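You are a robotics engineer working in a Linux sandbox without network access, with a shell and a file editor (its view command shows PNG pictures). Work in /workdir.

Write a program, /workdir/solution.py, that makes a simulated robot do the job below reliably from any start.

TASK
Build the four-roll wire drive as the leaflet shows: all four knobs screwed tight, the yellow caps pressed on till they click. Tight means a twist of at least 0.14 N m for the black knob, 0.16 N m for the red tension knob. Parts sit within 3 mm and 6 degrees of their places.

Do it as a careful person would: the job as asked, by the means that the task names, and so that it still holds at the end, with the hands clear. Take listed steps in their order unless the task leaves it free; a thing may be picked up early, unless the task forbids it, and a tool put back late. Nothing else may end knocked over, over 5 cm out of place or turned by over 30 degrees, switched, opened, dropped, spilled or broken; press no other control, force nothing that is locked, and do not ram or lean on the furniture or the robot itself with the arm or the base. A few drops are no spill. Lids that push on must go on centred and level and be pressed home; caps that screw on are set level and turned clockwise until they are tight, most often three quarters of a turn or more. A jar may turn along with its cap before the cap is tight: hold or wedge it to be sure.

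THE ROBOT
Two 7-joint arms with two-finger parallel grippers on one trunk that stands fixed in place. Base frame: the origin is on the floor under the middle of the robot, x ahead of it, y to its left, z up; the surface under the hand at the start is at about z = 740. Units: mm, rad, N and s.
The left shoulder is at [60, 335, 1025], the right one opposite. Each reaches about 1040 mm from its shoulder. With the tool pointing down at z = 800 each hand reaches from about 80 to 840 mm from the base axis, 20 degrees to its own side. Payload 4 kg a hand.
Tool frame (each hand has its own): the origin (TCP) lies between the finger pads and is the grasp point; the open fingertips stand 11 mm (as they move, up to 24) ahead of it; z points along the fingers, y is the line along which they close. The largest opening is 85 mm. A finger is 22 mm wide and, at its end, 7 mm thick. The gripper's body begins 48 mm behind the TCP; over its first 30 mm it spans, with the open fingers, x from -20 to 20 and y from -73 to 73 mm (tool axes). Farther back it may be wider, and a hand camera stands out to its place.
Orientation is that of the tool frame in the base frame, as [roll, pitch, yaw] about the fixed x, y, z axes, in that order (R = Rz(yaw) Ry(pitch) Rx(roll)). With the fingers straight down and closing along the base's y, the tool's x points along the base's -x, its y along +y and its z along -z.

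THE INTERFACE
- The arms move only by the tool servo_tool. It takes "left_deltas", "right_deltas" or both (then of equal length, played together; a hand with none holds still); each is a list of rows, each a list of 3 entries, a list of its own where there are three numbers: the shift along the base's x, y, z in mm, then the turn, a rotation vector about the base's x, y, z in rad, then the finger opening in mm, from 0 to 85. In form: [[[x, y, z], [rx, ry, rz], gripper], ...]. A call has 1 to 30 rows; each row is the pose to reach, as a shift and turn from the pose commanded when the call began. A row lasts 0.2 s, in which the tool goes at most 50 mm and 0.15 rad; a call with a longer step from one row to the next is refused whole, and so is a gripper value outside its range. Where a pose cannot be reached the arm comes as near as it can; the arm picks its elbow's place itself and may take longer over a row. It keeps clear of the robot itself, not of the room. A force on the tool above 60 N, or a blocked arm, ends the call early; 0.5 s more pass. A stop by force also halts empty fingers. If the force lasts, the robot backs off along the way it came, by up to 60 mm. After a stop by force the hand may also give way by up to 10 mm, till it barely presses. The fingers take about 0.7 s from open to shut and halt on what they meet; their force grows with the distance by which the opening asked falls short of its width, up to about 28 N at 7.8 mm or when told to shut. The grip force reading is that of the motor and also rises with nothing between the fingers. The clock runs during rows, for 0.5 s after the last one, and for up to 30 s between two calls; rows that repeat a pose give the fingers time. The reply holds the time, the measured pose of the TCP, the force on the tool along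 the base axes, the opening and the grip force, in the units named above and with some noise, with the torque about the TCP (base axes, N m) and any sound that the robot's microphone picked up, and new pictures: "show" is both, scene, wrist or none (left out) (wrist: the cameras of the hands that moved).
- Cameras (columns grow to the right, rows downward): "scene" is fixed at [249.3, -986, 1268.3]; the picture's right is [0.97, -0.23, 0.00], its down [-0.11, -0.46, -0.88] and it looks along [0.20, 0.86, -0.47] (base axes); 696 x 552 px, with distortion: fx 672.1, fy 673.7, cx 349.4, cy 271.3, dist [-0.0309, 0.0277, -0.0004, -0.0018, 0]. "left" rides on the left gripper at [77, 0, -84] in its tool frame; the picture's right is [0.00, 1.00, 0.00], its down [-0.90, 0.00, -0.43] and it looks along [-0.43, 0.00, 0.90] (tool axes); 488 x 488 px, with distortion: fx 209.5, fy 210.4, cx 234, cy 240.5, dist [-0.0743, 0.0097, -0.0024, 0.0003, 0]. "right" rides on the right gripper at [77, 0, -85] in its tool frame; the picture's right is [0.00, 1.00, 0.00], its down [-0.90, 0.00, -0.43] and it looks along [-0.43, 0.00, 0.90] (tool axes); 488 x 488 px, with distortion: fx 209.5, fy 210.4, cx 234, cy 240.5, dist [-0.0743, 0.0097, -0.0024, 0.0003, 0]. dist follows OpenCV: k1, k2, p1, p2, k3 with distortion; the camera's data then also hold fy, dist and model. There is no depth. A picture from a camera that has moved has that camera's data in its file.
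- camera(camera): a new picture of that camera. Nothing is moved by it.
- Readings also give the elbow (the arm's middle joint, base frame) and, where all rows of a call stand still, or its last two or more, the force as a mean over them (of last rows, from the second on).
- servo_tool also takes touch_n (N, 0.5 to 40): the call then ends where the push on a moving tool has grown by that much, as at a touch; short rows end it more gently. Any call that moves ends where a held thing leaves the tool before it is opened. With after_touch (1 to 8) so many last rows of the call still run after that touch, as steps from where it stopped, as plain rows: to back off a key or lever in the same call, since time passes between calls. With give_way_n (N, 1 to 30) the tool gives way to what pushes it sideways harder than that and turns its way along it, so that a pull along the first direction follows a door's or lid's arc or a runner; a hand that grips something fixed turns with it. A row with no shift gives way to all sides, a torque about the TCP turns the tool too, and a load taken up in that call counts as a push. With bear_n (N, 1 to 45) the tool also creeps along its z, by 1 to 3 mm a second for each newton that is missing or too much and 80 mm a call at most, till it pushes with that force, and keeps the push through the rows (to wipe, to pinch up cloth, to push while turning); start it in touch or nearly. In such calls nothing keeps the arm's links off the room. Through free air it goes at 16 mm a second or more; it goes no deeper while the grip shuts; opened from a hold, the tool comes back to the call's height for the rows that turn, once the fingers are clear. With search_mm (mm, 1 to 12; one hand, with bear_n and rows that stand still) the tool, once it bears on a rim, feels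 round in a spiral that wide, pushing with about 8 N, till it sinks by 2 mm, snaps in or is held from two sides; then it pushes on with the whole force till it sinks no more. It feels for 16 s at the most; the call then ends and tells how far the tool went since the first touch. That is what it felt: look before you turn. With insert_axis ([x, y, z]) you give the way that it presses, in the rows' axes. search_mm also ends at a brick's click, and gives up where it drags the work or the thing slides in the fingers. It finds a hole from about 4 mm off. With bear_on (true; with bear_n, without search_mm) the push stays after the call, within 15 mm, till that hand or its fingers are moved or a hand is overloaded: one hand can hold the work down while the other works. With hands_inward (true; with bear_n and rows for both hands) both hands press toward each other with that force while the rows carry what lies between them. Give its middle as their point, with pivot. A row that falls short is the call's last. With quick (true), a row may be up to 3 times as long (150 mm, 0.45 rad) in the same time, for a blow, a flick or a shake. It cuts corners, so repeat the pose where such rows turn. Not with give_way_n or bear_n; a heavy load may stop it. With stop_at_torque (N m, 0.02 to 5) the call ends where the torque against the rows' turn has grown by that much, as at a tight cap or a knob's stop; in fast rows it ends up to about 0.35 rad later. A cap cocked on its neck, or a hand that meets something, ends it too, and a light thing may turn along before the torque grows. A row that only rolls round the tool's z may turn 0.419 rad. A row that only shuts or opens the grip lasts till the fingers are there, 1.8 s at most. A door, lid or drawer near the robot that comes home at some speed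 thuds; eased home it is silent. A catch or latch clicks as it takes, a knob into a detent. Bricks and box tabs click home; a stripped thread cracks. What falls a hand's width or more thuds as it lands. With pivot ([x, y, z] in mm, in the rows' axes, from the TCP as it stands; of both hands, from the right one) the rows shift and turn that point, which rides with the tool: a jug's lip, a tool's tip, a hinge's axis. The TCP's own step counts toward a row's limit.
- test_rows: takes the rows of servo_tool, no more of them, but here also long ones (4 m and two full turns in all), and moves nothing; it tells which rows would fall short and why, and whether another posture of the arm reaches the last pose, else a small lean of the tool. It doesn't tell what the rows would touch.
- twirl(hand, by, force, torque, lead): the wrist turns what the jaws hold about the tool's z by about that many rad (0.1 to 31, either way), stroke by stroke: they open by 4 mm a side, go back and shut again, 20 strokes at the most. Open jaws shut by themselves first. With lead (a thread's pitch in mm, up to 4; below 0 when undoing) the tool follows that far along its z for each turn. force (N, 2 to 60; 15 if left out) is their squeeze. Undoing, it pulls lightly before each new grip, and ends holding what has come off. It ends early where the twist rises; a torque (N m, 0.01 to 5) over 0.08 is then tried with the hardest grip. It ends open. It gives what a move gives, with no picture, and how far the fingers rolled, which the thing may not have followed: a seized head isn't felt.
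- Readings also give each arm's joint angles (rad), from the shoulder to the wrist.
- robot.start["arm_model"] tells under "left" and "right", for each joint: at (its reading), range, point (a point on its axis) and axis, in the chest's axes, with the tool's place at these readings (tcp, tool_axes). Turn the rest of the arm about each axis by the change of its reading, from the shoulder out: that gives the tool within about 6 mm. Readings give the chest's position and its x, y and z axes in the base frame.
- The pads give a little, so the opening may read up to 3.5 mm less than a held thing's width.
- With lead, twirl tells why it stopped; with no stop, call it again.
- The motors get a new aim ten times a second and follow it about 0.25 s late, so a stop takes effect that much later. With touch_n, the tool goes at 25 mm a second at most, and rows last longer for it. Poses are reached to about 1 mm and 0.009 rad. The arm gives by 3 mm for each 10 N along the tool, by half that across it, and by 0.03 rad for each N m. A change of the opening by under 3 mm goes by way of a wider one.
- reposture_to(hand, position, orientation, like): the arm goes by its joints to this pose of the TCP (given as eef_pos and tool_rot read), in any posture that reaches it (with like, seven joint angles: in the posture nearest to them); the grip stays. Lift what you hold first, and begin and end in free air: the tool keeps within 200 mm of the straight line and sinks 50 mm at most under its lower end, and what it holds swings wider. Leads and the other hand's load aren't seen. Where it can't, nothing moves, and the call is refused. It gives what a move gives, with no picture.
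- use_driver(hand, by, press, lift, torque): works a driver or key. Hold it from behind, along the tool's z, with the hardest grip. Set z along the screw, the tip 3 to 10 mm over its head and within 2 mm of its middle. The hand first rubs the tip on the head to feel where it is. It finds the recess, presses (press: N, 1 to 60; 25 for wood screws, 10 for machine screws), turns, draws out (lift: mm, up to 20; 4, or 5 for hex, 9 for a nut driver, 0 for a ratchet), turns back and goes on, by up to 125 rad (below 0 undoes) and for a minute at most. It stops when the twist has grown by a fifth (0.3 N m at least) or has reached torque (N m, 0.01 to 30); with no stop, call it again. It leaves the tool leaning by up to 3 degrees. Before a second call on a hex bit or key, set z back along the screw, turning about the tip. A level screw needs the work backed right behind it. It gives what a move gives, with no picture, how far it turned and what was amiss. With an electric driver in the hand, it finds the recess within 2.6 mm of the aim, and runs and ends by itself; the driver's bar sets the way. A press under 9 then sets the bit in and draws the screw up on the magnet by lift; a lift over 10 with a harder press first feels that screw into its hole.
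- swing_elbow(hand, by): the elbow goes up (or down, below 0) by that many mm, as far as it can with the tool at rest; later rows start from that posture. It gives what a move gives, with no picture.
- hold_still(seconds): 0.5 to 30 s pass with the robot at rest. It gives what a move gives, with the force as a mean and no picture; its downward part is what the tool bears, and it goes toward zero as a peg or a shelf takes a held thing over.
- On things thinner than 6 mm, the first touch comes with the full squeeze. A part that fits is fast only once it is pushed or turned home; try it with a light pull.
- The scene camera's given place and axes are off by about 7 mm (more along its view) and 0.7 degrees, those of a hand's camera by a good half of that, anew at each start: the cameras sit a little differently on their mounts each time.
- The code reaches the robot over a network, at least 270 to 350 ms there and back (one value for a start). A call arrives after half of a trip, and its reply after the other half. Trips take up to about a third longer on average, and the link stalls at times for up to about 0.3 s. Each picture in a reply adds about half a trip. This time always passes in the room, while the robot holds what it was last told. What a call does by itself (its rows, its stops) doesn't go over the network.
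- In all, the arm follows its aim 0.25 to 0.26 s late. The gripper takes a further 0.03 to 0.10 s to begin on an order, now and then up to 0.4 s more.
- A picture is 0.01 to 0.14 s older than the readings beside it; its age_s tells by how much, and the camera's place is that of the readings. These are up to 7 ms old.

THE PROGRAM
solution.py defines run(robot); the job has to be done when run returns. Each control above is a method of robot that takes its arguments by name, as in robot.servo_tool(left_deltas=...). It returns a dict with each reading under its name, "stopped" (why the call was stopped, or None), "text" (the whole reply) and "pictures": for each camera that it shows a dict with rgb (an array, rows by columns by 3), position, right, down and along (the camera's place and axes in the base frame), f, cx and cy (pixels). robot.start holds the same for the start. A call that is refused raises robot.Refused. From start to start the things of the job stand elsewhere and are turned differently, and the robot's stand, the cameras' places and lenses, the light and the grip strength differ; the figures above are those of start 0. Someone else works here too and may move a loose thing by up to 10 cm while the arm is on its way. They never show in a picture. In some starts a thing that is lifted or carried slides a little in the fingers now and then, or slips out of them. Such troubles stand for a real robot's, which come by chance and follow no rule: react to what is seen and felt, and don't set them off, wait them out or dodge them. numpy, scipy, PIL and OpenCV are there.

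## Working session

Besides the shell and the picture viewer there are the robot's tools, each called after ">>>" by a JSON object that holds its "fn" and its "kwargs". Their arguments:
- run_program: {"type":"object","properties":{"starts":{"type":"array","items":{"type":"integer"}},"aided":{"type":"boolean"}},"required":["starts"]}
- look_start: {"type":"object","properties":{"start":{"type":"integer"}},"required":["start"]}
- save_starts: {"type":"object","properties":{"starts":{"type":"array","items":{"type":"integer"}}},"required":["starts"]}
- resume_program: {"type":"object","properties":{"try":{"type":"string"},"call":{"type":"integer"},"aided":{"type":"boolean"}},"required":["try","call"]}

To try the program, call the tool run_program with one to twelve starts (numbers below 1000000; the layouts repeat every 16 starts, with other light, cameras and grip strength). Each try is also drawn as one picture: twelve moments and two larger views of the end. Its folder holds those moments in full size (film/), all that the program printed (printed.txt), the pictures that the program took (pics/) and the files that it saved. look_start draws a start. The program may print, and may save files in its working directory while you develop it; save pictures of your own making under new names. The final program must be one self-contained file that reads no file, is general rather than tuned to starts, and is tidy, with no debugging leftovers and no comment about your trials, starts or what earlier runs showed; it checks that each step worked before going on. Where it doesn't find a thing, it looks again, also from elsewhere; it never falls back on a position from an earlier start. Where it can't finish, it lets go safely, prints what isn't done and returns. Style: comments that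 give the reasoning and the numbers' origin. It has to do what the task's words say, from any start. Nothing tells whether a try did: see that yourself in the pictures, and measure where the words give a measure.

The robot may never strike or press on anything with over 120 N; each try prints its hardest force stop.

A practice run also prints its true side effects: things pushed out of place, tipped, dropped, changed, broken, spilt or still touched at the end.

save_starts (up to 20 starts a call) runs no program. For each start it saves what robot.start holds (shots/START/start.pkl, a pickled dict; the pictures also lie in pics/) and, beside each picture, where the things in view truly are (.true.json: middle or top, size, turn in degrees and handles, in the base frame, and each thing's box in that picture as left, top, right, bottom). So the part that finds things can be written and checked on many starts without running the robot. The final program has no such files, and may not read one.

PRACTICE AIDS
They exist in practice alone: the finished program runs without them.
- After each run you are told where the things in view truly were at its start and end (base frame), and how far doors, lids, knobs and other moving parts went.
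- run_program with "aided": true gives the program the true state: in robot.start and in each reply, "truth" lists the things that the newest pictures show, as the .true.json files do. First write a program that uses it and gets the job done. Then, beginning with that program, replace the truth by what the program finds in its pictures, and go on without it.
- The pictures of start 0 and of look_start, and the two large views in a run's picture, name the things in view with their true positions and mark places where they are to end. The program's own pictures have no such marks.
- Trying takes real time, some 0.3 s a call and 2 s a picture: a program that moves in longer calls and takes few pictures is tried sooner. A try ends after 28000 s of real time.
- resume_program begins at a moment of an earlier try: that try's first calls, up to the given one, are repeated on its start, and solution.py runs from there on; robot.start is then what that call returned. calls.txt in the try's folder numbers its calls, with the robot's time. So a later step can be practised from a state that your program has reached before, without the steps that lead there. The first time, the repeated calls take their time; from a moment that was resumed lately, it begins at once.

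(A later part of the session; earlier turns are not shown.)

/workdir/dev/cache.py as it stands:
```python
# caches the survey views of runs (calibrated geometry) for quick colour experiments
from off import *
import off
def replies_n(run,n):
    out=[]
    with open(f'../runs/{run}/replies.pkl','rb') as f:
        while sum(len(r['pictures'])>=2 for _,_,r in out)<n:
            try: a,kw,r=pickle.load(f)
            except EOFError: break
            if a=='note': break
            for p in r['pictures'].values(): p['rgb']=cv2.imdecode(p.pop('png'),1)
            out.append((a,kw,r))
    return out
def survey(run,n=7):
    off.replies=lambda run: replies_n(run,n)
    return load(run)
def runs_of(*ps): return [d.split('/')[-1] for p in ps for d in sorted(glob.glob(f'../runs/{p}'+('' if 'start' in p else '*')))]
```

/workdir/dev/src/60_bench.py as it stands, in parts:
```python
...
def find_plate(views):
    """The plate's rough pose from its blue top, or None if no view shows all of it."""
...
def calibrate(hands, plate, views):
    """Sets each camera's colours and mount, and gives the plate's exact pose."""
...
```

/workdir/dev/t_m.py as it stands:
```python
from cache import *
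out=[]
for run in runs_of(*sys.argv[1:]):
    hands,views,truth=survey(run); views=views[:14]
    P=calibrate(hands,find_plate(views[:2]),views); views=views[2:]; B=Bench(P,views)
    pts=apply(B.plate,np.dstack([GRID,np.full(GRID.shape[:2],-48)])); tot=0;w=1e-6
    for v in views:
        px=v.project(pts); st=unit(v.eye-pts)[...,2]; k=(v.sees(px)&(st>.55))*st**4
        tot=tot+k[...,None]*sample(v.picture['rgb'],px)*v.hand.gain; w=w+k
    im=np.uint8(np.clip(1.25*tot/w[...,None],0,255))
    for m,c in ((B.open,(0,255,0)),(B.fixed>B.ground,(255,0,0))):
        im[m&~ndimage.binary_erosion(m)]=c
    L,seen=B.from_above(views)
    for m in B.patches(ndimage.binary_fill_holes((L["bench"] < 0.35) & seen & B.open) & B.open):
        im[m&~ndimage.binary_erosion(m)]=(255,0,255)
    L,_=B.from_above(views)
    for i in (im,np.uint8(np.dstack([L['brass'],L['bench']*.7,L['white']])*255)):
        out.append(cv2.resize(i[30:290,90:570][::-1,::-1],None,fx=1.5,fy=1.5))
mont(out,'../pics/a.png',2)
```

>>> {"fn": "run_program", "kwargs": {"starts": [18,1015,1000,1002,1003,1028,1023,1001,1004,13,1022,1058], "aided": true}}

```text
start 18: the program ran to its end; ended at 1093 s after 118 calls; force stops 0; side effects: none; picture: runs/014_start18/film.png
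truly, at the start (base frame, mm): brass pinion middle [423.0, -232.0, 756.0], turned 41.0 degrees; white wire guide middle [672.0, 175.0, 768.0], turned -73.0 degrees; white gear middle [444.0, 158.0, 756.0], turned 88.0 degrees; grooved drive roll middle [381.0, 95.0, 753.0], turned -102.0 degrees; pressure arm middle [589.0, 243.0, 767.0], turned 88.0 degrees; black pressure roll middle [446.0, 79.0, 756.0], turned 173.0 degrees; brass wire guide middle [492.0, 101.0, 768.0], turned 164.0 degrees; white gear middle [655.0, -238.0, 756.0], turned 33.0 degrees; grooved drive roll middle [568.0, -195.0, 756.0], turned 91.0 degrees; pressure arm middle [704.0, -346.0, 767.0], turned -178.0 degrees; black pressure roll middle [491.0, -344.0, 756.0], turned -41.0 degrees; brass wire guide middle [597.0, -375.0, 758.0], turned 132.0 degrees; black knob middle [666.0, 255.0, 762.0], turned -80.0 degrees; yellow axle cap middle [601.0, 362.0, 758.0], turned -88.0 degrees; red tension knob middle [361.0, 244.0, 763.0], turned -130.0 degrees; black knob middle [574.0, -267.0, 762.0], turned 26.0 degrees
truly, at the end (base frame, mm): brass pinion middle [423.0, -232.0, 756.0], turned 41.0 degrees; white wire guide middle [672.0, 175.0, 768.0], turned -73.0 degrees; white gear middle [574.0, 85.0, 806.0], turned 74.0 degrees; grooved drive roll middle [381.0, 95.0, 753.0], turned -102.0 degrees; pressure arm middle [589.0, 243.0, 767.0], turned 88.0 degrees; black pressure roll middle [446.0, 79.0, 756.0], turned 173.0 degrees; brass wire guide middle [492.0, 101.0, 768.0], turned 164.0 degrees; white gear middle [655.0, -238.0, 756.0], turned 33.0 degrees; grooved drive roll middle [568.0, -195.0, 756.0], turned 91.0 degrees; pressure arm middle [704.0, -346.0, 767.0], turned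 -178.0 degrees; black pressure roll middle [491.0, -344.0, 756.0], turned -41.0 degrees; brass wire guide middle [597.0, -375.0, 758.0], turned 132.0 degrees; black knob middle [666.0, 255.0, 762.0], turned -80.0 degrees; yellow axle cap middle [601.0, 362.0, 758.0], turned -88.0 degrees; red tension knob middle [361.0, 244.0, 763.0], turned -130.0 degrees; black knob middle [574.0, -267.0, 762.0], turned 26.0 degrees
white gear: none is in sight
white gear: none is in sight
white gear: none is in sight
white gear: none is in sight
white gear: none is in sight
white gear: none is in sight
white gear: none is in sight
white gear: none is in sight
white gear: none is in sight
white gear: none is in sight
white gear: none is in sight
white gear: none is in sight
Traceback (most recent call last):
  File "solution.py", line 1705, in run
    try: _run(PROXY)
         ~~~~^^^^^^^
  File "solution.py", line 1655, in run
    builder.install(kind, builder.bench.plate @ seat)
    ~~~~~~~~~~~~~~~^^^^^^^^^^^^^^^^^^^^^^^^^^^^^^^^^^
  File "solution.py", line 1647, in install
    raise Setback(f"the {kind.name} could not be fitted")
<run_path>.Setback: the white gear could not be fitted

start 1015: the program ran to its end; ended at 563 s after 109 calls; force stops 0; side effects: none; picture: runs/014_start1015/film.png
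truly, at the start (base frame, mm): brass pinion middle [272.0, -178.0, 756.0], turned -53.0 degrees; white wire guide middle [528.0, 89.0, 768.0], turned 142.0 degrees; white gear middle [310.0, 304.0, 756.0], turned 89.0 degrees; grooved drive roll middle [227.0, 43.0, 752.0], turned -68.0 degrees; pressure arm middle [369.0, 417.0, 767.0], turned -158.0 degrees; black pressure roll middle [223.0, 281.0, 751.0], turned -104.0 degrees; brass wire guide middle [549.0, 379.0, 768.0], turned 109.0 degrees; white gear middle [552.0, -36.0, 756.0], turned -154.0 degrees; grooved drive roll middle [374.0, -313.0, 756.0], turned -179.0 degrees; pressure arm middle [380.0, -187.0, 767.0], turned 152.0 degrees; black pressure roll middle [229.0, -107.0, 752.0], turned -166.0 degrees; brass wire guide middle [291.0, 105.0, 768.0], turned 139.0 degrees; black knob middle [335.0, 74.0, 762.0], turned -154.0 degrees; yellow axle cap middle [285.0, 193.0, 758.0], turned 0.0 degrees; red tension knob middle [480.0, 382.0, 773.0], turned -58.0 degrees; black knob middle [338.0, -114.0, 762.0], turned 19.0 degrees
truly, at the end (base frame, mm): brass pinion middle [411.0, 40.0, 806.0], turned -100.0 degrees; white wire guide middle [528.0, 89.0, 768.0], turned 142.0 degrees; white gear middle [424.0, 85.0, 806.0], turned 59.0 degrees; grooved drive roll middle [227.0, 43.0, 752.0], turned -68.0 degrees; pressure arm middle [369.0, 417.0, 767.0], turned -158.0 degrees; black pressure roll middle [223.0, 281.0, 751.0], turned -104.0 degrees; brass wire guide middle [445.0, 122.0, 818.0], turned 90.0 degrees; white gear middle [425.0, -5.0, 806.0], turned 162.0 degrees; grooved drive roll middle [374.0, -313.0, 756.0], turned -179.0 degrees; pressure arm middle [380.0, -187.0, 767.0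], turned 152.0 degrees; black pressure roll middle [229.0, -107.0, 752.0], turned -166.0 degrees; brass wire guide middle [386.0, 14.0, 818.0], turned 88.0 degrees; black knob middle [335.0, 74.0, 762.0], turned -154.0 degrees; yellow axle cap middle [285.0, 193.0, 758.0], turned 0.0 degrees; red tension knob middle [480.0, 382.0, 773.0], turned -58.0 degrees; black knob middle [338.0, -114.0, 762.0], turned 19.0 degrees
brass wire guide: stopped in row 13 (left hand): the held thing left the tool
brass wire guide: there is no room to grip it
brass wire guide: there is no room to grip it
brass wire guide: there is no room to grip it
brass wire guide: there is no room to grip it
brass wire guide: none is in sight
brass wire guide: none is in sight
brass wire guide: none is in sight
brass wire guide: there is no room to grip it
brass wire guide: there is no room to grip it
brass wire guide: none is in sight
brass wire guide: there is no room to grip it
Traceback (most recent call last):
  File "solution.py", line 1705, in run
    try: _run(PROXY)
         ~~~~^^^^^^^
  File "solution.py", line 1655, in run
    builder.install(kind, builder.bench.plate @ seat)
    ~~~~~~~~~~~~~~~^^^^^^^^^^^^^^^^^^^^^^^^^^^^^^^^^^
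  File "solution.py", line 1647, in install
    raise Setback(f"the {kind.name} could not be fitted")
<run_path>.Setback: the brass wire guide could not be fitted

start 1000: the program ran to its end; ended at 868 s after 258 calls; force stops 0; side effects: none; picture: runs/014_start1000/film.png
truly, at the start (base frame, mm): brass pinion middle [340.0, -363.0, 756.0], turned 174.0 degrees; white wire guide middle [555.0, -309.0, 768.0], turned -80.0 degrees; white gear middle [488.0, 20.0, 756.0], turned -48.0 degrees; grooved drive roll middle [396.0, 74.0, 756.0], turned -54.0 degrees; pressure arm middle [401.0, 205.0, 767.0], turned -74.0 degrees; black pressure roll middle [552.0, 143.0, 756.0], turned -155.0 degrees; brass wire guide middle [523.0, -67.0, 768.0], turned -56.0 degrees; white gear middle [543.0, -201.0, 756.0], turned 36.0 degrees; grooved drive roll middle [230.0, -245.0, 753.0], turned 118.0 degrees; pressure arm middle [405.0, -435.0, 767.0], turned -96.0 degrees; black pressure roll middle [590.0, -518.0, 746.0], turned 97.0 degrees; brass wire guide middle [291.0, -379.0, 768.0], turned 179.0 degrees; black knob middle [306.0, 176.0, 762.0], turned -176.0 degrees; yellow axle cap middle [241.0, -48.0, 758.0], turned 81.0 degrees; red tension knob middle [273.0, -179.0, 773.0], turned 8.0 degrees; black knob middle [284.0, -514.0, 762.0], turned -161.0 degrees
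truly, at the end (base frame, mm): brass pinion middle [411.0, -159.0, 806.0], turned -156.0 degrees; white wire guide middle [446.0, -160.0, 818.0], turned -90.0 degrees; white gear middle [425.0, -114.0, 806.0], turned -77.0 degrees; grooved drive roll middle [425.0, -115.0, 818.0], turned -84.0 degrees; pressure arm middle [466.0, -101.0, 817.0], turned 90.0 degrees; black pressure roll middle [466.0, -114.0, 818.0], turned -108.0 degrees; brass wire guide middle [445.0, -77.0, 818.0], turned -90.0 degrees; white gear middle [424.0, -204.0, 806.0], turned 97.0 degrees; grooved drive roll middle [425.0, -204.0, 818.0], turned 135.0 degrees; pressure arm middle [465.0, -218.0, 817.0], turned -90.0 degrees; black pressure roll middle [465.0, -204.0, 818.0], turned 99.0 degrees; brass wire guide middle [445.0, -242.0, 818.0], turned 90.0 degrees; black knob middle [425.0, -115.0, 836.0], turned -110.0 degrees; yellow axle cap middle [466.0, -115.0, 832.0], turned 111.0 degrees; red tension knob middle [466.0, -56.0, 835.0], turned 24.0 degrees; black knob middle [425.0, -205.0, 836.0], turned -89.0 degrees

start 1002: the program ran to its end; ended at 892 s after 242 calls; force stops 0; side effects: none; picture: runs/014_start1002/film.png
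truly, at the start (base frame, mm): brass pinion middle [565.0, 79.0, 756.0], turned -18.0 degrees; white wire guide middle [361.0, -227.0, 768.0], turned -171.0 degrees; white gear middle [273.0, 247.0, 756.0], turned 63.0 degrees; grooved drive roll middle [411.0, 206.0, 756.0], turned 20.0 degrees; pressure arm middle [413.0, 456.0, 759.0], turned -171.0 degrees; black pressure roll middle [376.0, 327.0, 756.0], turned -172.0 degrees; brass wire guide middle [457.0, 256.0, 768.0], turned -108.0 degrees; white gear middle [556.0, -168.0, 756.0], turned 93.0 degrees; grooved drive roll middle [548.0, -397.0, 746.0], turned -136.0 degrees; pressure arm middle [264.0, -224.0, 767.0], turned -53.0 degrees; black pressure roll middle [454.0, -276.0, 756.0], turned 6.0 degrees; brass wire guide middle [346.0, 19.0, 768.0], turned -30.0 degrees; black knob middle [261.0, 336.0, 762.0], turned 18.0 degrees; yellow axle cap middle [218.0, -15.0, 748.0], turned 79.0 degrees; red tension knob middle [565.0, 171.0, 773.0], turned 172.0 degrees; black knob middle [566.0, -248.0, 762.0], turned -84.0 degrees
truly, at the end (base frame, mm): brass pinion middle [411.0, 40.0, 806.0], turned -4.0 degrees; white wire guide middle [445.0, 40.0, 818.0], turned -90.0 degrees; white gear middle [425.0, 85.0, 806.0], turned 96.0 degrees; grooved drive roll middle [424.0, 85.0, 818.0], turned 5.0 degrees; pressure arm middle [465.0, 99.0, 817.0], turned 90.0 degrees; black pressure roll middle [465.0, 85.0, 818.0], turned -129.0 degrees; brass wire guide middle [446.0, 123.0, 818.0], turned -90.0 degrees; white gear middle [425.0, -4.0, 806.0], turned 63.0 degrees; grooved drive roll middle [425.0, -5.0, 818.0], turned -76.0 degrees; pressure arm middle [465.0, -19.0, 817.0], turned -90.0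 degrees; black pressure roll middle [465.0, -5.0, 818.0], turned 8.0 degrees; brass wire guide middle [445.0, -42.0, 818.0], turned -90.0 degrees; black knob middle [425.0, 85.0, 837.0], turned 109.0 degrees; yellow axle cap middle [465.0, 85.0, 832.0], turned 79.0 degrees; red tension knob middle [466.0, 144.0, 835.0], turned 175.0 degrees; black knob middle [425.0, -5.0, 837.0], turned -32.0 degrees
pressure arm: stopped in row 8 (left hand): the held thing left the tool
black pressure roll: it is no longer where it was seen

start 1003: the program ran to its end; ended at 879 s after 267 calls; force stops 0; side effects: none; picture: runs/014_start1003/film.png
truly, at the start (base frame, mm): brass pinion middle [604.0, -181.0, 756.0], turned 130.0 degrees; white wire guide middle [381.0, -312.0, 768.0], turned -99.0 degrees; white gear middle [286.0, 194.0, 755.0], turned 177.0 degrees; grooved drive roll middle [628.0, 186.0, 753.0], turned 29.0 degrees; pressure arm middle [420.0, 97.0, 767.0], turned -84.0 degrees; black pressure roll middle [498.0, 214.0, 756.0], turned -156.0 degrees; brass wire guide middle [571.0, -44.0, 768.0], turned -29.0 degrees; white gear middle [358.0, -541.0, 746.0], turned 88.0 degrees; grooved drive roll middle [329.0, -453.0, 756.0], turned -116.0 degrees; pressure arm middle [566.0, -387.0, 767.0], turned 77.0 degrees; black pressure roll middle [474.0, -329.0, 756.0], turned 113.0 degrees; brass wire guide middle [268.0, 36.0, 758.0], turned 19.0 degrees; black knob middle [511.0, 347.0, 752.0], turned -88.0 degrees; yellow axle cap middle [399.0, -72.0, 758.0], turned 173.0 degrees; red tension knob middle [425.0, 209.0, 773.0], turned -91.0 degrees; black knob middle [658.0, -483.0, 754.0], turned -92.0 degrees
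truly, at the end (base frame, mm): brass pinion middle [461.0, -110.0, 806.0], turned 132.0 degrees; white wire guide middle [495.0, -109.0, 818.0], turned -90.0 degrees; white gear middle [475.0, -65.0, 806.0], turned 148.0 degrees; grooved drive roll middle [474.0, -65.0, 818.0], turned 51.0 degrees; pressure arm middle [516.0, -51.0, 817.0], turned 90.0 degrees; black pressure roll middle [515.0, -65.0, 818.0], turned 161.0 degrees; brass wire guide middle [495.0, -191.0, 818.0], turned -90.0 degrees; white gear middle [474.0, -155.0, 806.0], turned 118.0 degrees; grooved drive roll middle [474.0, -155.0, 818.0], turned -56.0 degrees; pressure arm middle [515.0, -169.0, 817.0], turned -90.0 degrees; black pressure roll middle [515.0, -155.0, 818.0], turned 140.0 degrees; brass wire guide middle [495.0, -27.0, 818.0], turned 90.0 degrees; black knob middle [475.0, -65.0, 836.0], turned -23.0 degrees; yellow axle cap middle [515.0, -155.0, 832.0], turned 173.0 degrees; red tension knob middle [515.0, -6.0, 835.0], turned -83.0 degrees; black knob middle [475.0, -155.0, 836.0], turned -90.0 degrees
grooved drive roll: it is no longer where it was seen

start 1028: the program ran to its end; ended at 945 s after 271 calls; force stops 0; side effects: none; picture: runs/014_start1028/film.png
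truly, at the start (base frame, mm): brass pinion middle [386.0, -193.0, 755.0], turned -152.0 degrees; white wire guide middle [372.0, -108.0, 758.0], turned 46.0 degrees; white gear middle [582.0, 343.0, 756.0], turned 66.0 degrees; grooved drive roll middle [702.0, 157.0, 756.0], turned -145.0 degrees; pressure arm middle [511.0, 303.0, 767.0], turned 73.0 degrees; black pressure roll middle [379.0, 312.0, 752.0], turned -129.0 degrees; brass wire guide middle [472.0, -109.0, 768.0], turned 82.0 degrees; white gear middle [697.0, -55.0, 756.0], turned 151.0 degrees; grooved drive roll middle [446.0, -34.0, 756.0], turned -154.0 degrees; pressure arm middle [649.0, -255.0, 767.0], turned -90.0 degrees; black pressure roll middle [667.0, -360.0, 752.0], turned -37.0 degrees; brass wire guide middle [415.0, 26.0, 768.0], turned -179.0 degrees; black knob middle [771.0, 299.0, 752.0], turned -132.0 degrees; yellow axle cap middle [700.0, 379.0, 758.0], turned -107.0 degrees; red tension knob middle [658.0, 467.0, 763.0], turned -38.0 degrees; black knob middle [747.0, -165.0, 753.0], turned -86.0 degrees
truly, at the end (base frame, mm): brass pinion middle [561.0, 41.0, 806.0], turned -97.0 degrees; white wire guide middle [596.0, 41.0, 818.0], turned 90.0 degrees; white gear middle [574.0, 85.0, 806.0], turned 111.0 degrees; grooved drive roll middle [575.0, 85.0, 818.0], turned -114.0 degrees; pressure arm middle [616.0, 99.0, 817.0], turned 90.0 degrees; black pressure roll middle [616.0, 85.0, 818.0], turned -133.0 degrees; brass wire guide middle [595.0, -41.0, 818.0], turned 90.0 degrees; white gear middle [574.0, -5.0, 806.0], turned -148.0 degrees; grooved drive roll middle [575.0, -5.0, 818.0], turned -138.0 degrees; pressure arm middle [616.0, -19.0, 817.0],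 turned -90.0 degrees; black pressure roll middle [616.0, -5.0, 818.0], turned 30.0 degrees; brass wire guide middle [595.0, 123.0, 818.0], turned -90.0 degrees; black knob middle [575.0, 85.0, 836.0], turned 55.0 degrees; yellow axle cap middle [616.0, 85.0, 832.0], turned -152.0 degrees; red tension knob middle [616.0, 144.0, 835.0], turned -13.0 degrees; black knob middle [575.0, -5.0, 836.0], turned 72.0 degrees
black knob: it is no longer where it was seen

start 1023: the program ran to its end; ended at 932 s after 262 calls; force stops 0; side effects: none; picture: runs/014_start1023/film.png
truly, at the start (base frame, mm): brass pinion middle [588.0, -297.0, 756.0], turned 121.0 degrees; white wire guide middle [646.0, -152.0, 768.0], turned -158.0 degrees; white gear middle [547.0, 207.0, 756.0], turned 165.0 degrees; grooved drive roll middle [639.0, 271.0, 756.0], turned 150.0 degrees; pressure arm middle [375.0, 190.0, 767.0], turned -168.0 degrees; black pressure roll middle [432.0, -24.0, 756.0], turned 55.0 degrees; brass wire guide middle [396.0, 148.0, 768.0], turned 15.0 degrees; white gear middle [759.0, -362.0, 746.0], turned 143.0 degrees; grooved drive roll middle [486.0, -280.0, 756.0], turned -178.0 degrees; pressure arm middle [517.0, -494.0, 767.0], turned 128.0 degrees; black pressure roll middle [374.0, -156.0, 756.0], turned -34.0 degrees; brass wire guide middle [325.0, -144.0, 758.0], turned 91.0 degrees; black knob middle [532.0, 56.0, 762.0], turned -92.0 degrees; yellow axle cap middle [628.0, 110.0, 758.0], turned 120.0 degrees; red tension knob middle [697.0, 50.0, 751.0], turned 94.0 degrees; black knob middle [464.0, -338.0, 762.0], turned 108.0 degrees
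truly, at the end (base frame, mm): brass pinion middle [511.0, -110.0, 806.0], turned 151.0 degrees; white wire guide middle [545.0, -110.0, 818.0], turned -90.0 degrees; white gear middle [524.0, -65.0, 806.0], turned -149.0 degrees; grooved drive roll middle [524.0, -65.0, 818.0], turned -149.0 degrees; pressure arm middle [565.0, -51.0, 817.0], turned 90.0 degrees; black pressure roll middle [565.0, -65.0, 818.0], turned 42.0 degrees; brass wire guide middle [545.0, -28.0, 818.0], turned 90.0 degrees; white gear middle [524.0, -155.0, 806.0], turned 143.0 degrees; grooved drive roll middle [524.0, -155.0, 818.0], turned -164.0 degrees; pressure arm middle [565.0, -169.0, 817.0], turned -90.0 degrees; black pressure roll middle [565.0, -155.0, 818.0], turned -5.0 degrees; brass wire guide middle [545.0, -191.0, 818.0], turned 90.0 degrees; black knob middle [525.0, -65.0, 836.0], turned -64.0 degrees; yellow axle cap middle [565.0, -65.0, 832.0], turned 119.0 degrees; red tension knob middle [566.0, -6.0, 835.0], turned 163.0 degrees; black knob middle [524.0, -155.0, 837.0], turned -177.0 degrees
white gear: it is no longer where it was seen

start 1001: the program ran to its end; ended at 839 s after 243 calls; force stops 0; side effects: none; picture: runs/014_start1001/film.png
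truly, at the start (base frame, mm): brass pinion middle [646.0, 106.0, 756.0], turned 89.0 degrees; white wire guide middle [408.0, 75.0, 768.0], turned -62.0 degrees; white gear middle [597.0, 241.0, 756.0], turned -119.0 degrees; grooved drive roll middle [642.0, 18.0, 756.0], turned 7.0 degrees; pressure arm middle [641.0, 361.0, 767.0], turned 69.0 degrees; black pressure roll middle [559.0, 376.0, 756.0], turned 67.0 degrees; brass wire guide middle [365.0, 162.0, 768.0], turned 37.0 degrees; white gear middle [655.0, -346.0, 756.0], turned 135.0 degrees; grooved drive roll middle [341.0, -261.0, 756.0], turned -51.0 degrees; pressure arm middle [432.0, -363.0, 767.0], turned 7.0 degrees; black pressure roll middle [491.0, -246.0, 756.0], turned 167.0 degrees; brass wire guide middle [444.0, 7.0, 768.0], turned 67.0 degrees; black knob middle [505.0, 245.0, 762.0], turned -146.0 degrees; yellow axle cap middle [328.0, 62.0, 748.0], turned -97.0 degrees; red tension knob middle [405.0, 312.0, 773.0], turned -47.0 degrees; black knob middle [525.0, -423.0, 752.0], turned 146.0 degrees
truly, at the end (base frame, mm): brass pinion middle [511.0, -10.0, 806.0], turned 135.0 degrees; white wire guide middle [545.0, -10.0, 818.0], turned -90.0 degrees; white gear middle [524.0, 35.0, 806.0], turned -89.0 degrees; grooved drive roll middle [525.0, 35.0, 818.0], turned -54.0 degrees; pressure arm middle [566.0, 49.0, 817.0], turned 89.0 degrees; black pressure roll middle [565.0, 35.0, 818.0], turned 8.0 degrees; brass wire guide middle [546.0, 72.0, 818.0], turned 90.0 degrees; white gear middle [524.0, -55.0, 806.0], turned 179.0 degrees; grooved drive roll middle [524.0, -55.0, 818.0], turned -7.0 degrees; pressure arm middle [565.0, -70.0, 817.0], turned -90.0 degrees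; black pressure roll middle [565.0, -55.0, 818.0], turned 134.0 degrees; brass wire guide middle [544.0, -92.0, 818.0], turned 90.0 degrees; black knob middle [525.0, 35.0, 837.0], turned -112.0 degrees; yellow axle cap middle [565.0, 35.0, 832.0], turned -97.0 degrees; red tension knob middle [566.0, 94.0, 835.0], turned -12.0 degrees; black knob middle [524.0, -55.0, 836.0], turned -148.0 degrees
pressure arm: stopped in row 7 (right hand): the held thing left the tool

start 1004: the program ran to its end; ended at 898 s after 261 calls; force stops 0; side effects: none; picture: runs/014_start1004/film.png
truly, at the start (base frame, mm): brass pinion middle [371.0, 64.0, 756.0], turned -36.0 degrees; white wire guide middle [584.0, -298.0, 768.0], turned 93.0 degrees; white gear middle [628.0, 127.0, 756.0], turned -45.0 degrees; grooved drive roll middle [490.0, 315.0, 756.0], turned 70.0 degrees; pressure arm middle [596.0, 297.0, 767.0], turned 36.0 degrees; black pressure roll middle [382.0, 293.0, 756.0], turned -24.0 degrees; brass wire guide middle [487.0, 205.0, 768.0], turned -83.0 degrees; white gear middle [584.0, -361.0, 756.0], turned 76.0 degrees; grooved drive roll middle [628.0, -129.0, 756.0], turned 3.0 degrees; pressure arm middle [391.0, -424.0, 767.0], turned 5.0 degrees; black pressure roll middle [479.0, -286.0, 756.0], turned 144.0 degrees; brass wire guide middle [685.0, -349.0, 758.0], turned 10.0 degrees; black knob middle [466.0, 102.0, 762.0], turned -105.0 degrees; yellow axle cap middle [660.0, -37.0, 758.0], turned 154.0 degrees; red tension knob middle [448.0, 150.0, 773.0], turned -170.0 degrees; black knob middle [426.0, -77.0, 762.0], turned 85.0 degrees
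truly, at the end (base frame, mm): brass pinion middle [510.0, -60.0, 806.0], turned -67.0 degrees; white wire guide middle [544.0, -60.0, 818.0], turned 90.0 degrees; white gear middle [524.0, -15.0, 806.0], turned -73.0 degrees; grooved drive roll middle [524.0, -15.0, 818.0], turned 133.0 degrees; pressure arm middle [565.0, -1.0, 817.0], turned 90.0 degrees; black pressure roll middle [565.0, -15.0, 818.0], turned -56.0 degrees; brass wire guide middle [545.0, 21.0, 818.0], turned -90.0 degrees; white gear middle [523.0, -105.0, 806.0], turned 121.0 degrees; grooved drive roll middle [523.0, -105.0, 818.0], turned -87.0 degrees; pressure arm middle [564.0, -120.0, 817.0], turned -90.0 degrees; black pressure roll middle [564.0, -105.0, 818.0], turned 141.0 degrees; brass wire guide middle [544.0, -142.0, 818.0], turned 89.0 degrees; black knob middle [524.0, -15.0, 837.0], turned -88.0 degrees; yellow axle cap middle [565.0, -15.0, 832.0], turned 169.0 degrees; red tension knob middle [565.0, 44.0, 835.0], turned -128.0 degrees; black knob middle [523.0, -105.0, 836.0], turned 138.0 degrees
white gear: it is no longer where it was seen
brass pinion: the fingers met something on their way down

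start 13: the program ran to its end; ended at 915 s after 268 calls; force stops 0; side effects: none; picture: runs/014_start13/film.png
truly, at the start (base frame, mm): brass pinion middle [458.0, -62.0, 756.0], turned 93.0 degrees; white wire guide middle [397.0, 208.0, 768.0], turned -105.0 degrees; white gear middle [698.0, 147.0, 756.0], turned 38.0 degrees; grooved drive roll middle [373.0, 6.0, 751.0], turned -57.0 degrees; pressure arm middle [729.0, 291.0, 766.0], turned 0.0 degrees; black pressure roll middle [547.0, 260.0, 756.0], turned -46.0 degrees; brass wire guide middle [459.0, 177.0, 768.0], turned 118.0 degrees; white gear middle [689.0, -73.0, 756.0], turned 178.0 degrees; grooved drive roll middle [658.0, -362.0, 756.0], turned 149.0 degrees; pressure arm middle [677.0, -287.0, 767.0], turned -157.0 degrees; black pressure roll middle [383.0, -325.0, 753.0], turned 147.0 degrees; brass wire guide middle [423.0, 146.0, 768.0], turned 16.0 degrees; black knob middle [747.0, 49.0, 753.0], turned 89.0 degrees; yellow axle cap middle [601.0, 378.0, 748.0], turned -165.0 degrees; red tension knob middle [593.0, 127.0, 773.0], turned 80.0 degrees; black knob middle [468.0, -171.0, 762.0], turned -119.0 degrees
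truly, at the end (base frame, mm): brass pinion middle [560.0, -60.0, 806.0], turned 76.0 degrees; white wire guide middle [595.0, -60.0, 818.0], turned -90.0 degrees; white gear middle [575.0, -15.0, 806.0], turned 69.0 degrees; grooved drive roll middle [574.0, -14.0, 818.0], turned -60.0 degrees; pressure arm middle [615.0, 0.0, 817.0], turned 90.0 degrees; black pressure roll middle [614.0, -14.0, 818.0], turned -91.0 degrees; brass wire guide middle [595.0, 22.0, 818.0], turned 90.0 degrees; white gear middle [574.0, -104.0, 806.0], turned 105.0 degrees; grooved drive roll middle [574.0, -104.0, 818.0], turned 135.0 degrees; pressure arm middle [615.0, -118.0, 817.0], turned -90.0 degrees; black pressure roll middle [615.0, -104.0, 818.0], turned 166.0 degrees; brass wire guide middle [595.0, -141.0, 818.0], turned 90.0 degrees; black knob middle [574.0, -14.0, 836.0], turned -164.0 degrees; yellow axle cap middle [615.0, -14.0, 832.0], turned 117.0 degrees; red tension knob middle [615.0, 45.0, 835.0], turned 64.0 degrees; black knob middle [574.0, -104.0, 836.0], turned -87.0 degrees

start 1022: the program ran to its end; ended at 860 s after 247 calls; force stops 0; side effects: none; picture: runs/014_start1022/film.png
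truly, at the start (base frame, mm): brass pinion middle [277.0, 210.0, 756.0], turned -103.0 degrees; white wire guide middle [229.0, -72.0, 758.0], turned -112.0 degrees; white gear middle [419.0, 429.0, 746.0], turned 164.0 degrees; grooved drive roll middle [535.0, 373.0, 756.0], turned -11.0 degrees; pressure arm middle [287.0, 324.0, 767.0], turned -7.0 degrees; black pressure roll middle [516.0, 151.0, 756.0], turned -87.0 degrees; brass wire guide middle [365.0, 199.0, 768.0], turned 25.0 degrees; white gear middle [365.0, -359.0, 756.0], turned -117.0 degrees; grooved drive roll middle [476.0, -199.0, 756.0], turned -153.0 degrees; pressure arm middle [466.0, -370.0, 767.0], turned 149.0 degrees; black pressure roll middle [252.0, -227.0, 756.0], turned -61.0 degrees; brass wire guide middle [343.0, 89.0, 768.0], turned -34.0 degrees; black knob middle [215.0, 145.0, 752.0], turned -152.0 degrees; yellow axle cap middle [518.0, 83.0, 758.0], turned 125.0 degrees; red tension knob middle [408.0, 320.0, 773.0], turned -172.0 degrees; black knob middle [216.0, -149.0, 753.0], turned -85.0 degrees
truly, at the end (base frame, mm): brass pinion middle [410.0, -9.0, 806.0], turned -105.0 degrees; white wire guide middle [444.0, -9.0, 818.0], turned -90.0 degrees; white gear middle [423.0, 35.0, 806.0], turned 104.0 degrees; grooved drive roll middle [423.0, 36.0, 818.0], turned -26.0 degrees; pressure arm middle [464.0, 50.0, 817.0], turned 90.0 degrees; black pressure roll middle [464.0, 36.0, 818.0], turned -14.0 degrees; brass wire guide middle [444.0, 73.0, 818.0], turned 90.0 degrees; white gear middle [423.0, -55.0, 806.0], turned -87.0 degrees; grooved drive roll middle [423.0, -54.0, 818.0], turned -137.0 degrees; pressure arm middle [464.0, -68.0, 817.0],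 turned -90.0 degrees; black pressure roll middle [464.0, -54.0, 818.0], turned -74.0 degrees; brass wire guide middle [444.0, -91.0, 818.0], turned -90.0 degrees; black knob middle [423.0, 36.0, 836.0], turned -41.0 degrees; yellow axle cap middle [464.0, 36.0, 832.0], turned 125.0 degrees; red tension knob middle [464.0, 95.0, 835.0], turned -161.0 degrees; black knob middle [424.0, -54.0, 836.0], turned -64.0 degrees

start 1058: the program ran to its end; ended at 796 s after 230 calls; force stops 0; side effects: none; picture: runs/014_start1058/film.png
truly, at the start (base frame, mm): brass pinion middle [423.0, -232.0, 756.0], turned 41.0 degrees; white wire guide middle [672.0, 175.0, 768.0], turned -73.0 degrees; white gear middle [444.0, 158.0, 756.0], turned 88.0 degrees; grooved drive roll middle [381.0, 95.0, 753.0], turned -102.0 degrees; pressure arm middle [588.0, 243.0, 767.0], turned 88.0 degrees; black pressure roll middle [446.0, 79.0, 756.0], turned 173.0 degrees; brass wire guide middle [492.0, 101.0, 768.0], turned 164.0 degrees; white gear middle [655.0, -238.0, 756.0], turned 33.0 degrees; grooved drive roll middle [568.0, -195.0, 756.0], turned 91.0 degrees; pressure arm middle [704.0, -346.0, 767.0], turned -178.0 degrees; black pressure roll middle [491.0, -344.0, 756.0], turned -41.0 degrees; brass wire guide middle [597.0, -375.0, 758.0], turned 132.0 degrees; black knob middle [666.0, 255.0, 762.0], turned -80.0 degrees; yellow axle cap middle [601.0, 362.0, 758.0], turned -88.0 degrees; red tension knob middle [361.0, 244.0, 763.0], turned -130.0 degrees; black knob middle [574.0, -267.0, 762.0], turned 26.0 degrees
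truly, at the end (base frame, mm): brass pinion middle [560.0, 40.0, 806.0], turned 55.0 degrees; white wire guide middle [595.0, 41.0, 818.0], turned -90.0 degrees; white gear middle [574.0, 86.0, 806.0], turned 58.0 degrees; grooved drive roll middle [574.0, 85.0, 818.0], turned -163.0 degrees; pressure arm middle [615.0, 99.0, 817.0], turned 90.0 degrees; black pressure roll middle [615.0, 86.0, 818.0], turned 141.0 degrees; brass wire guide middle [595.0, 122.0, 818.0], turned 90.0 degrees; white gear middle [574.0, -4.0, 806.0], turned 63.0 degrees; grooved drive roll middle [574.0, -5.0, 818.0], turned 121.0 degrees; pressure arm middle [615.0, -18.0, 817.0], turned -90.0 degrees; black pressure roll middle [615.0, -4.0, 818.0], turned 16.0 degrees; brass wire guide middle [595.0, -41.0, 818.0], turned 90.0 degrees; black knob middle [574.0, 86.0, 836.0], turned -53.0 degrees; yellow axle cap middle [615.0, 85.0, 832.0], turned -43.0 degrees; red tension knob middle [615.0, 145.0, 835.0], turned -110.0 degrees; black knob middle [574.0, -4.0, 836.0], turned 78.0 degrees
```

```bash
cd /workdir
python3 dev/sm.py 014 | grep -v "none is in sight" | cut -c1-200
```

```text
== 014_start1000
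  58 190.9s white wire guide | placed rise inf 0.94 0.25 TRUE guide d=[-0. -0.1 0.2] tilt 0 yaw -90.0
  61 200.6s white wire guide | PRESS 0.2
  105 331.1s black pressure roll | placed rise 2.1 0.95 0.67 TRUE roll d=[-0.4 -0.1 0.2] tilt 0 yaw -108.0
  112 352.4s black pressure roll | placed rise 3.0 0.89 0.67 TRUE roll d=[-0.4 0.9 0.2] tilt 0 yaw 99.0
  115 360.6s black pressure roll | PRESS 0.1
  tw 6 0.18 0.24 0.47  tw 4 0.19 0.23 0.26  tw 9 0.26 0.25 0.25  tw 8 0.14 0.26 0.34  END 258 867.0s/2442
== 014_start1001
  63 196.2s pressure arm | SETBACK stopped in row 7 (right hand): the held thing left the tool
  123 379.4s black knob | held [-0.67 -0.07 -0. 0.45] [1.16 -3.29 -0.01 0.77] SLID TRUE knob d=[0.7 -0.3 -0.5] tilt 0 yaw -116.0
  tw 4 0.23 0.22 0.26  tw 6 0.24 0.21 0.37  tw 6 0.26 0.26 0.24  tw 7 0.26 0.13 0.34  END 243 838.9s/2395
== 014_start1002
  59 194.5s pressure arm | SETBACK stopped in row 8 (left hand): the held thing left the tool
  93 308.4s black pressure roll | review 0.00 0.06
  93 308.4s black pressure roll | SETBACK it is no longer where it was seen
  tw 4 0.19 0.24 0.24  tw 3 0.25 0.17 0.25  tw 8 0.26 0.31 0.24  tw 9 0.22 0.26 0.26  END 242 891.3s/2541
== 014_start1003
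  24 89.3s white gear | held [0.17 -0.09 0.01 0.47] [1.65 -1.88 0.02 0.56] SLID TRUE gear d=[-0.7 -0.3 -1.4] tilt 0 yaw 118.0
  38 126.6s brass wire guide | held [-0.41 0. -0. 0.7 ] [-0.72 0.55 0. 0.72] TRUE guide d=[-0.7 2.1 0.6] tilt 0 yaw 90.0
  45 144.8s brass wire guide | held [-0.71 0.01 -0.01 0.83] [-0.97 0.45 -0. 0.84] TRUE guide d=[-0.2 2.3 0.3] tilt 1 yaw -90.0
  72 216.9s grooved drive roll | review 0.43 0.61
  72 216.9s grooved drive roll | SETBACK it is no longer where it was seen
  tw 6 0.21 0.19 0.34  tw 5 0.18 0.21 0.28  tw 6 0.2 0.32 0.29  tw 9 0.2 0.3 0.37  END 267 878.3s/2462
== 014_start1004
  8 41.9s white gear | review 0.00 0.08
  8 41.9s white gear | SETBACK it is no longer where it was seen
  26 107.5s white gear | held [0.15 -0.07 0.01 0.51] [1.06 -1.22 0.03 0.59] SLID TRUE gear d=[-0.4 -1.4 -1.5] tilt 0 yaw 121.0
  32 123.0s brass pinion | SETBACK the fingers met something on their way down
  76 261.3s pressure arm | placed rise inf 0.94 0.21 TRUE arm d=[-1.3 -0.1 -0.1] tilt 0 yaw 90.0
  78 269.2s pressure arm | PRESS 0.3
  124 395.7s yellow axle cap | placed rise 1.0 0.87 0.31 TRUE cap d=[-0.3 0.4 0.1] tilt 0 yaw 170.0
  tw 4 0.21 0.24 0.25  tw 5 0.26 0.22 0.24  tw 10 0.26 0.2 0.29  tw 10 0.2 0.29 0.33  END 261 898.0s/2610
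== 014_start1015
  10 54.5s white gear | held [0.19 -0.22 -0. 0.53] [1.56 -1.97 0.03 0.62] SLID TRUE gear d=[-1.5 -1.8 -1.1] tilt 0 yaw 59.0
  40 135.4s brass wire guide | SETBACK stopped in row 13 (left hand): the held thing left the tool
  45 152.5s brass wire guide | SETBACK there is no room to grip it
  49 177.8s brass wire guide | SETBACK there is no room to grip it
  53 201.0s brass wire guide | SETBACK there is no room to grip it
  57 224.4s brass wire guide | stock 17 ['brass wire guide']
  61 251.3s brass wire guide | SETBACK there is no room to grip it
  65 278.9s brass wire guide | stock 17 ['brass wire guide']
  69 303.4s brass wire guide | stock 17 ['brass wire guide']
  73 330.9s brass wire guide | stock 17 ['brass wire guide']
  77 354.6s brass wire guide | stock 17 ['brass wire guide']
  81 381.8s brass wire guide | stock 17 ['brass wire guide']
  85 408.3s brass wire guide | stock 17 ['brass wire guide']
  89 436.1s brass wire guide | SETBACK there is no room to grip it
  93 459.6s brass wire guide | stock 17 ['brass wire guide']
  97 485.5s brass wire guide | SETBACK there is no room to grip it
  101 512.3s brass wire guide | stock 17 ['brass wire guide']
  105 537.0s brass wire guide | stock 17 ['brass wire guide']
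  109 562.9s brass wire guide | SETBACK there is no room to grip it
  109 562.9s brass wire guide | Traceback (most recent call last):
  END 109 562.9s/1139
== 014_start1022
  tw 7 0.24 0.15 0.5  tw 3 0.25 0.2 0.59  tw 8 0.28 0.13 0.35  tw 8 0.3 0.15 0.36  END 247 859.2s/2422
== 014_start1023
  8 45.4s white gear | review 0.17 0.04
  8 45.4s white gear | SETBACK it is no longer where it was seen
  tw 5 0.23 0.25 0.29  tw 4 0.18 0.19 0.3  tw 8 0.18 0.29 0.27  tw 8 0.21 0.27 0.31  END 262 931.5s/2529
== 014_start1028
  48 165.0s white wire guide | placed rise inf 0.92 0.28 TRUE guide d=[-0.5 0.9 0.4] tilt 0 yaw 90.0
  50 172.4s white wire guide | PRESS 0.2
  tw 7 0.2 0.24 0.36  165 543.0s black knob | review 0.82 0.58 TRUE knob d=[-0.7 0.2 1. ] tilt 90 yaw -91.0
  165 543.0s black knob | SETBACK it is no longer where it was seen
  175 580.4s black knob | held [-0.7 -0.04 -0. 0.48] [0.02 -1.4 -0.05 0.57] SLID TRUE knob d=[0.5 0.6 -0.7] tilt 1 yaw 14.0
  tw 4 0.25 0.22 0.21  tw 7 0.26 0.15 0.34  tw 8 0.23 0.25 0.26  END 271 944.9s/2457
== 014_start1058
  tw 5 0.22 0.26 0.25  tw 4 0.22 0.22 0.36  tw 9 0.3 0.25 0.35  tw 7 0.24 0.23 0.35  END 230 795.5s/2273
== 014_start13
  17 75.0s white gear | held [2.42 0.28 0.04 0.46] [0.61 3.45 0.01 0.59] SLID TRUE gear d=[0.8 0.6 -1.1] tilt 0 yaw 105.0
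  67 213.6s grooved drive roll | held [-0.44 0.09 0.02 0.55] [-1.78 2.47 -0.07 0.64] SLID TRUE roll d=[0.2 1.3 2.6] tilt 1 yaw -61.0
  tw 11 0.21 0.21 0.26  tw 4 0.21 0.21 0.27  tw 9 0.29 0.24 0.34  tw 9 0.24 0.22 0.28  END 268 914.9s/2620
== 014_start18
  6 19.6s  | stock 10 ['white gear', 'brass pinion', 'white wire guide', 'pressure arm', 'yellow axle cap', 'black knob', 'red tension knob']
  10 62.4s white gear | stock 11 ['white gear', 'white wire guide', 'pressure arm', 'yellow axle cap', 'black knob', 'red tension knob']
  14 106.7s white gear | stock 10 ['white gear', 'brass pinion', 'white wire guide', 'pressure arm', 'yellow axle cap', 'black knob', 'red tension knob']
  26 173.2s white gear | stock 11 ['white gear', 'white wire guide', 'pressure arm', 'yellow axle cap', 'black knob', 'red tension knob']
  30 213.4s white gear | stock 11 ['white gear', 'white wire guide', 'pressure arm', 'yellow axle cap', 'black knob', 'red tension knob']
  34 250.2s white gear | stock 12 ['white gear', 'pressure arm', 'yellow axle cap', 'black knob', 'red tension knob']
  38 276.0s white gear | stock 12 ['white gear', 'pressure arm', 'yellow axle cap', 'black knob', 'red tension knob']
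  42 310.1s white gear | stock 10 ['white gear', 'brass pinion', 'white wire guide', 'pressure arm', 'yellow axle cap', 'black knob', 'red tension knob']
  46 353.6s white gear | stock 11 ['white gear', 'white wire guide', 'pressure arm', 'yellow axle cap', 'black knob', 'red tension knob']
  50 395.9s white gear | stock 11 ['white gear', 'white wire guide', 'pressure arm', 'yellow axle cap', 'black knob', 'red tension knob']
  54 439.5s white gear | stock 12 ['white gear', 'pressure arm', 'yellow axle cap', 'black knob', 'red tension knob']
  58 483.0s white gear | stock 11 ['white gear', 'white wire guide', 'pressure arm', 'yellow axle cap', 'black knob', 'red tension knob']
  62 523.3s white gear | stock 11 ['white gear', 'white wire guide', 'pressure arm', 'yellow axle cap', 'black knob', 'red tension knob']
  66 566.7s white gear | stock 11 ['white gear', 'pressure arm', 'black pressure roll', 'yellow axle cap', 'black knob', 'red tension knob']
  70 610.4s white gear | stock 11 ['white gear', 'white wire guide', 'pressure arm', 'yellow axle cap', 'black knob', 'red tension knob']
  74 647.9s white gear | stock 11 ['white gear', 'white wire guide', 'pressure arm', 'yellow axle cap', 'black knob', 'red tension knob']
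  78 689.6s white gear | stock 11 ['white gear', 'white wire guide', 'pressure arm', 'yellow axle cap', 'black knob', 'red tension knob']
  END 118 1092.6s/2082
```

```bash
cd /workdir/dev; python3 t_det.py 014_start18 | cut -c1-170; python3 t_m.py 014_start18 010_start18; cat > t_x.py <<'E'
from cache import *
for run in ('010_start18','014_start18','013_start1058','014_start1058'):
    hands,views,truth=survey(run); views=views[:14]
    P=calibrate(hands,find_plate(views[:2]),views[:14])
    for h in hands: print(run,h.gain,*[p[0] for p in h.palette[-3:]])
E
python3 t_x.py
```

```text
== 014_start18 [584.4  39.7 800. ] foot [  -0.  201. -133.  294.] board [-195. -389.] [ -7. 391.]
  none [-168.85 -281.05] 82 4 [('grooved drive roll', 294, '0.63 0.22')]
  brass wire guide     [ 596. -375.  758.] ('brass wire guide', array([-1.2, -0.1,  0. ]), 'tilt', 0, 'dyaw', -5) tilt 0 sc 455 0.76 0.66 next ('yellow axle cap', 141, 0)
  none [-178.03  365.81] 62 3 [('white gear', 374, '0.63 0.18')]
  none [-135.2   378.93] 15 4 [('white wire guide', 141, '0.66 0.06')]
  none [-168.85 -281.05] 82 4 [('brass pinion', 319, '0.47 0.52')]
  none [-178.03  365.81] 62 3 [('white gear', 467, '0.64 0.12')]
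  none [-135.2   378.93] 15 4 [('pressure arm', 622, '0.59 0.18')]
  none [-168.85 -281.05] 82 4 [('white wire guide', 228, '0.60 0.24')]
  none [-178.03  365.81] 62 3 [('white gear', 374, '0.63 0.18')]
  none [-135.2   378.93] 15 4 [('white wire guide', 141, '0.66 0.06')]
  counts [-1, -1, 0, -1, -2, 0, 0, -1, -1, -1] err [-0.7  -0.17  0.05] [0.41 0.16 0.06] t 32.2 minmerit 155
010_start18 [0.79 0.81 0.78] [0.01 0.14 5.12] [-0.    0.07  5.13] [-0.01  0.02  5.25]
010_start18 [0.87 0.9  0.91] [-0.02  0.12  5.12] [-0.03  0.04  5.14] [-0.04  0.02  5.22]
014_start18 [0.8  0.81 0.79] [0.02 0.13 5.12] [0.   0.06 5.13] [-0.01  0.01  5.25]
014_start18 [0.87 0.9  0.91] [-0.02  0.11  5.12] [-0.03  0.03  5.14] [-0.04  0.01  5.22]
013_start1058 [0.79 0.76 0.74] [0.07 0.2  5.12] [0.03 0.15 5.18] [0.   0.01 5.29]
013_start1058 [0.8  0.82 0.81] [0.06 0.21 5.12] [0.01 0.13 5.18] [-0.02  0.01  5.26]
014_start1058 [0.79 0.76 0.75] [0.08 0.19 5.12] [0.04 0.14 5.18] [0.01 0.   5.29]
014_start1058 [0.79 0.82 0.81] [0.05 0.21 5.12] [-0.    0.13  5.18] [-0.03  0.02  5.26]
```

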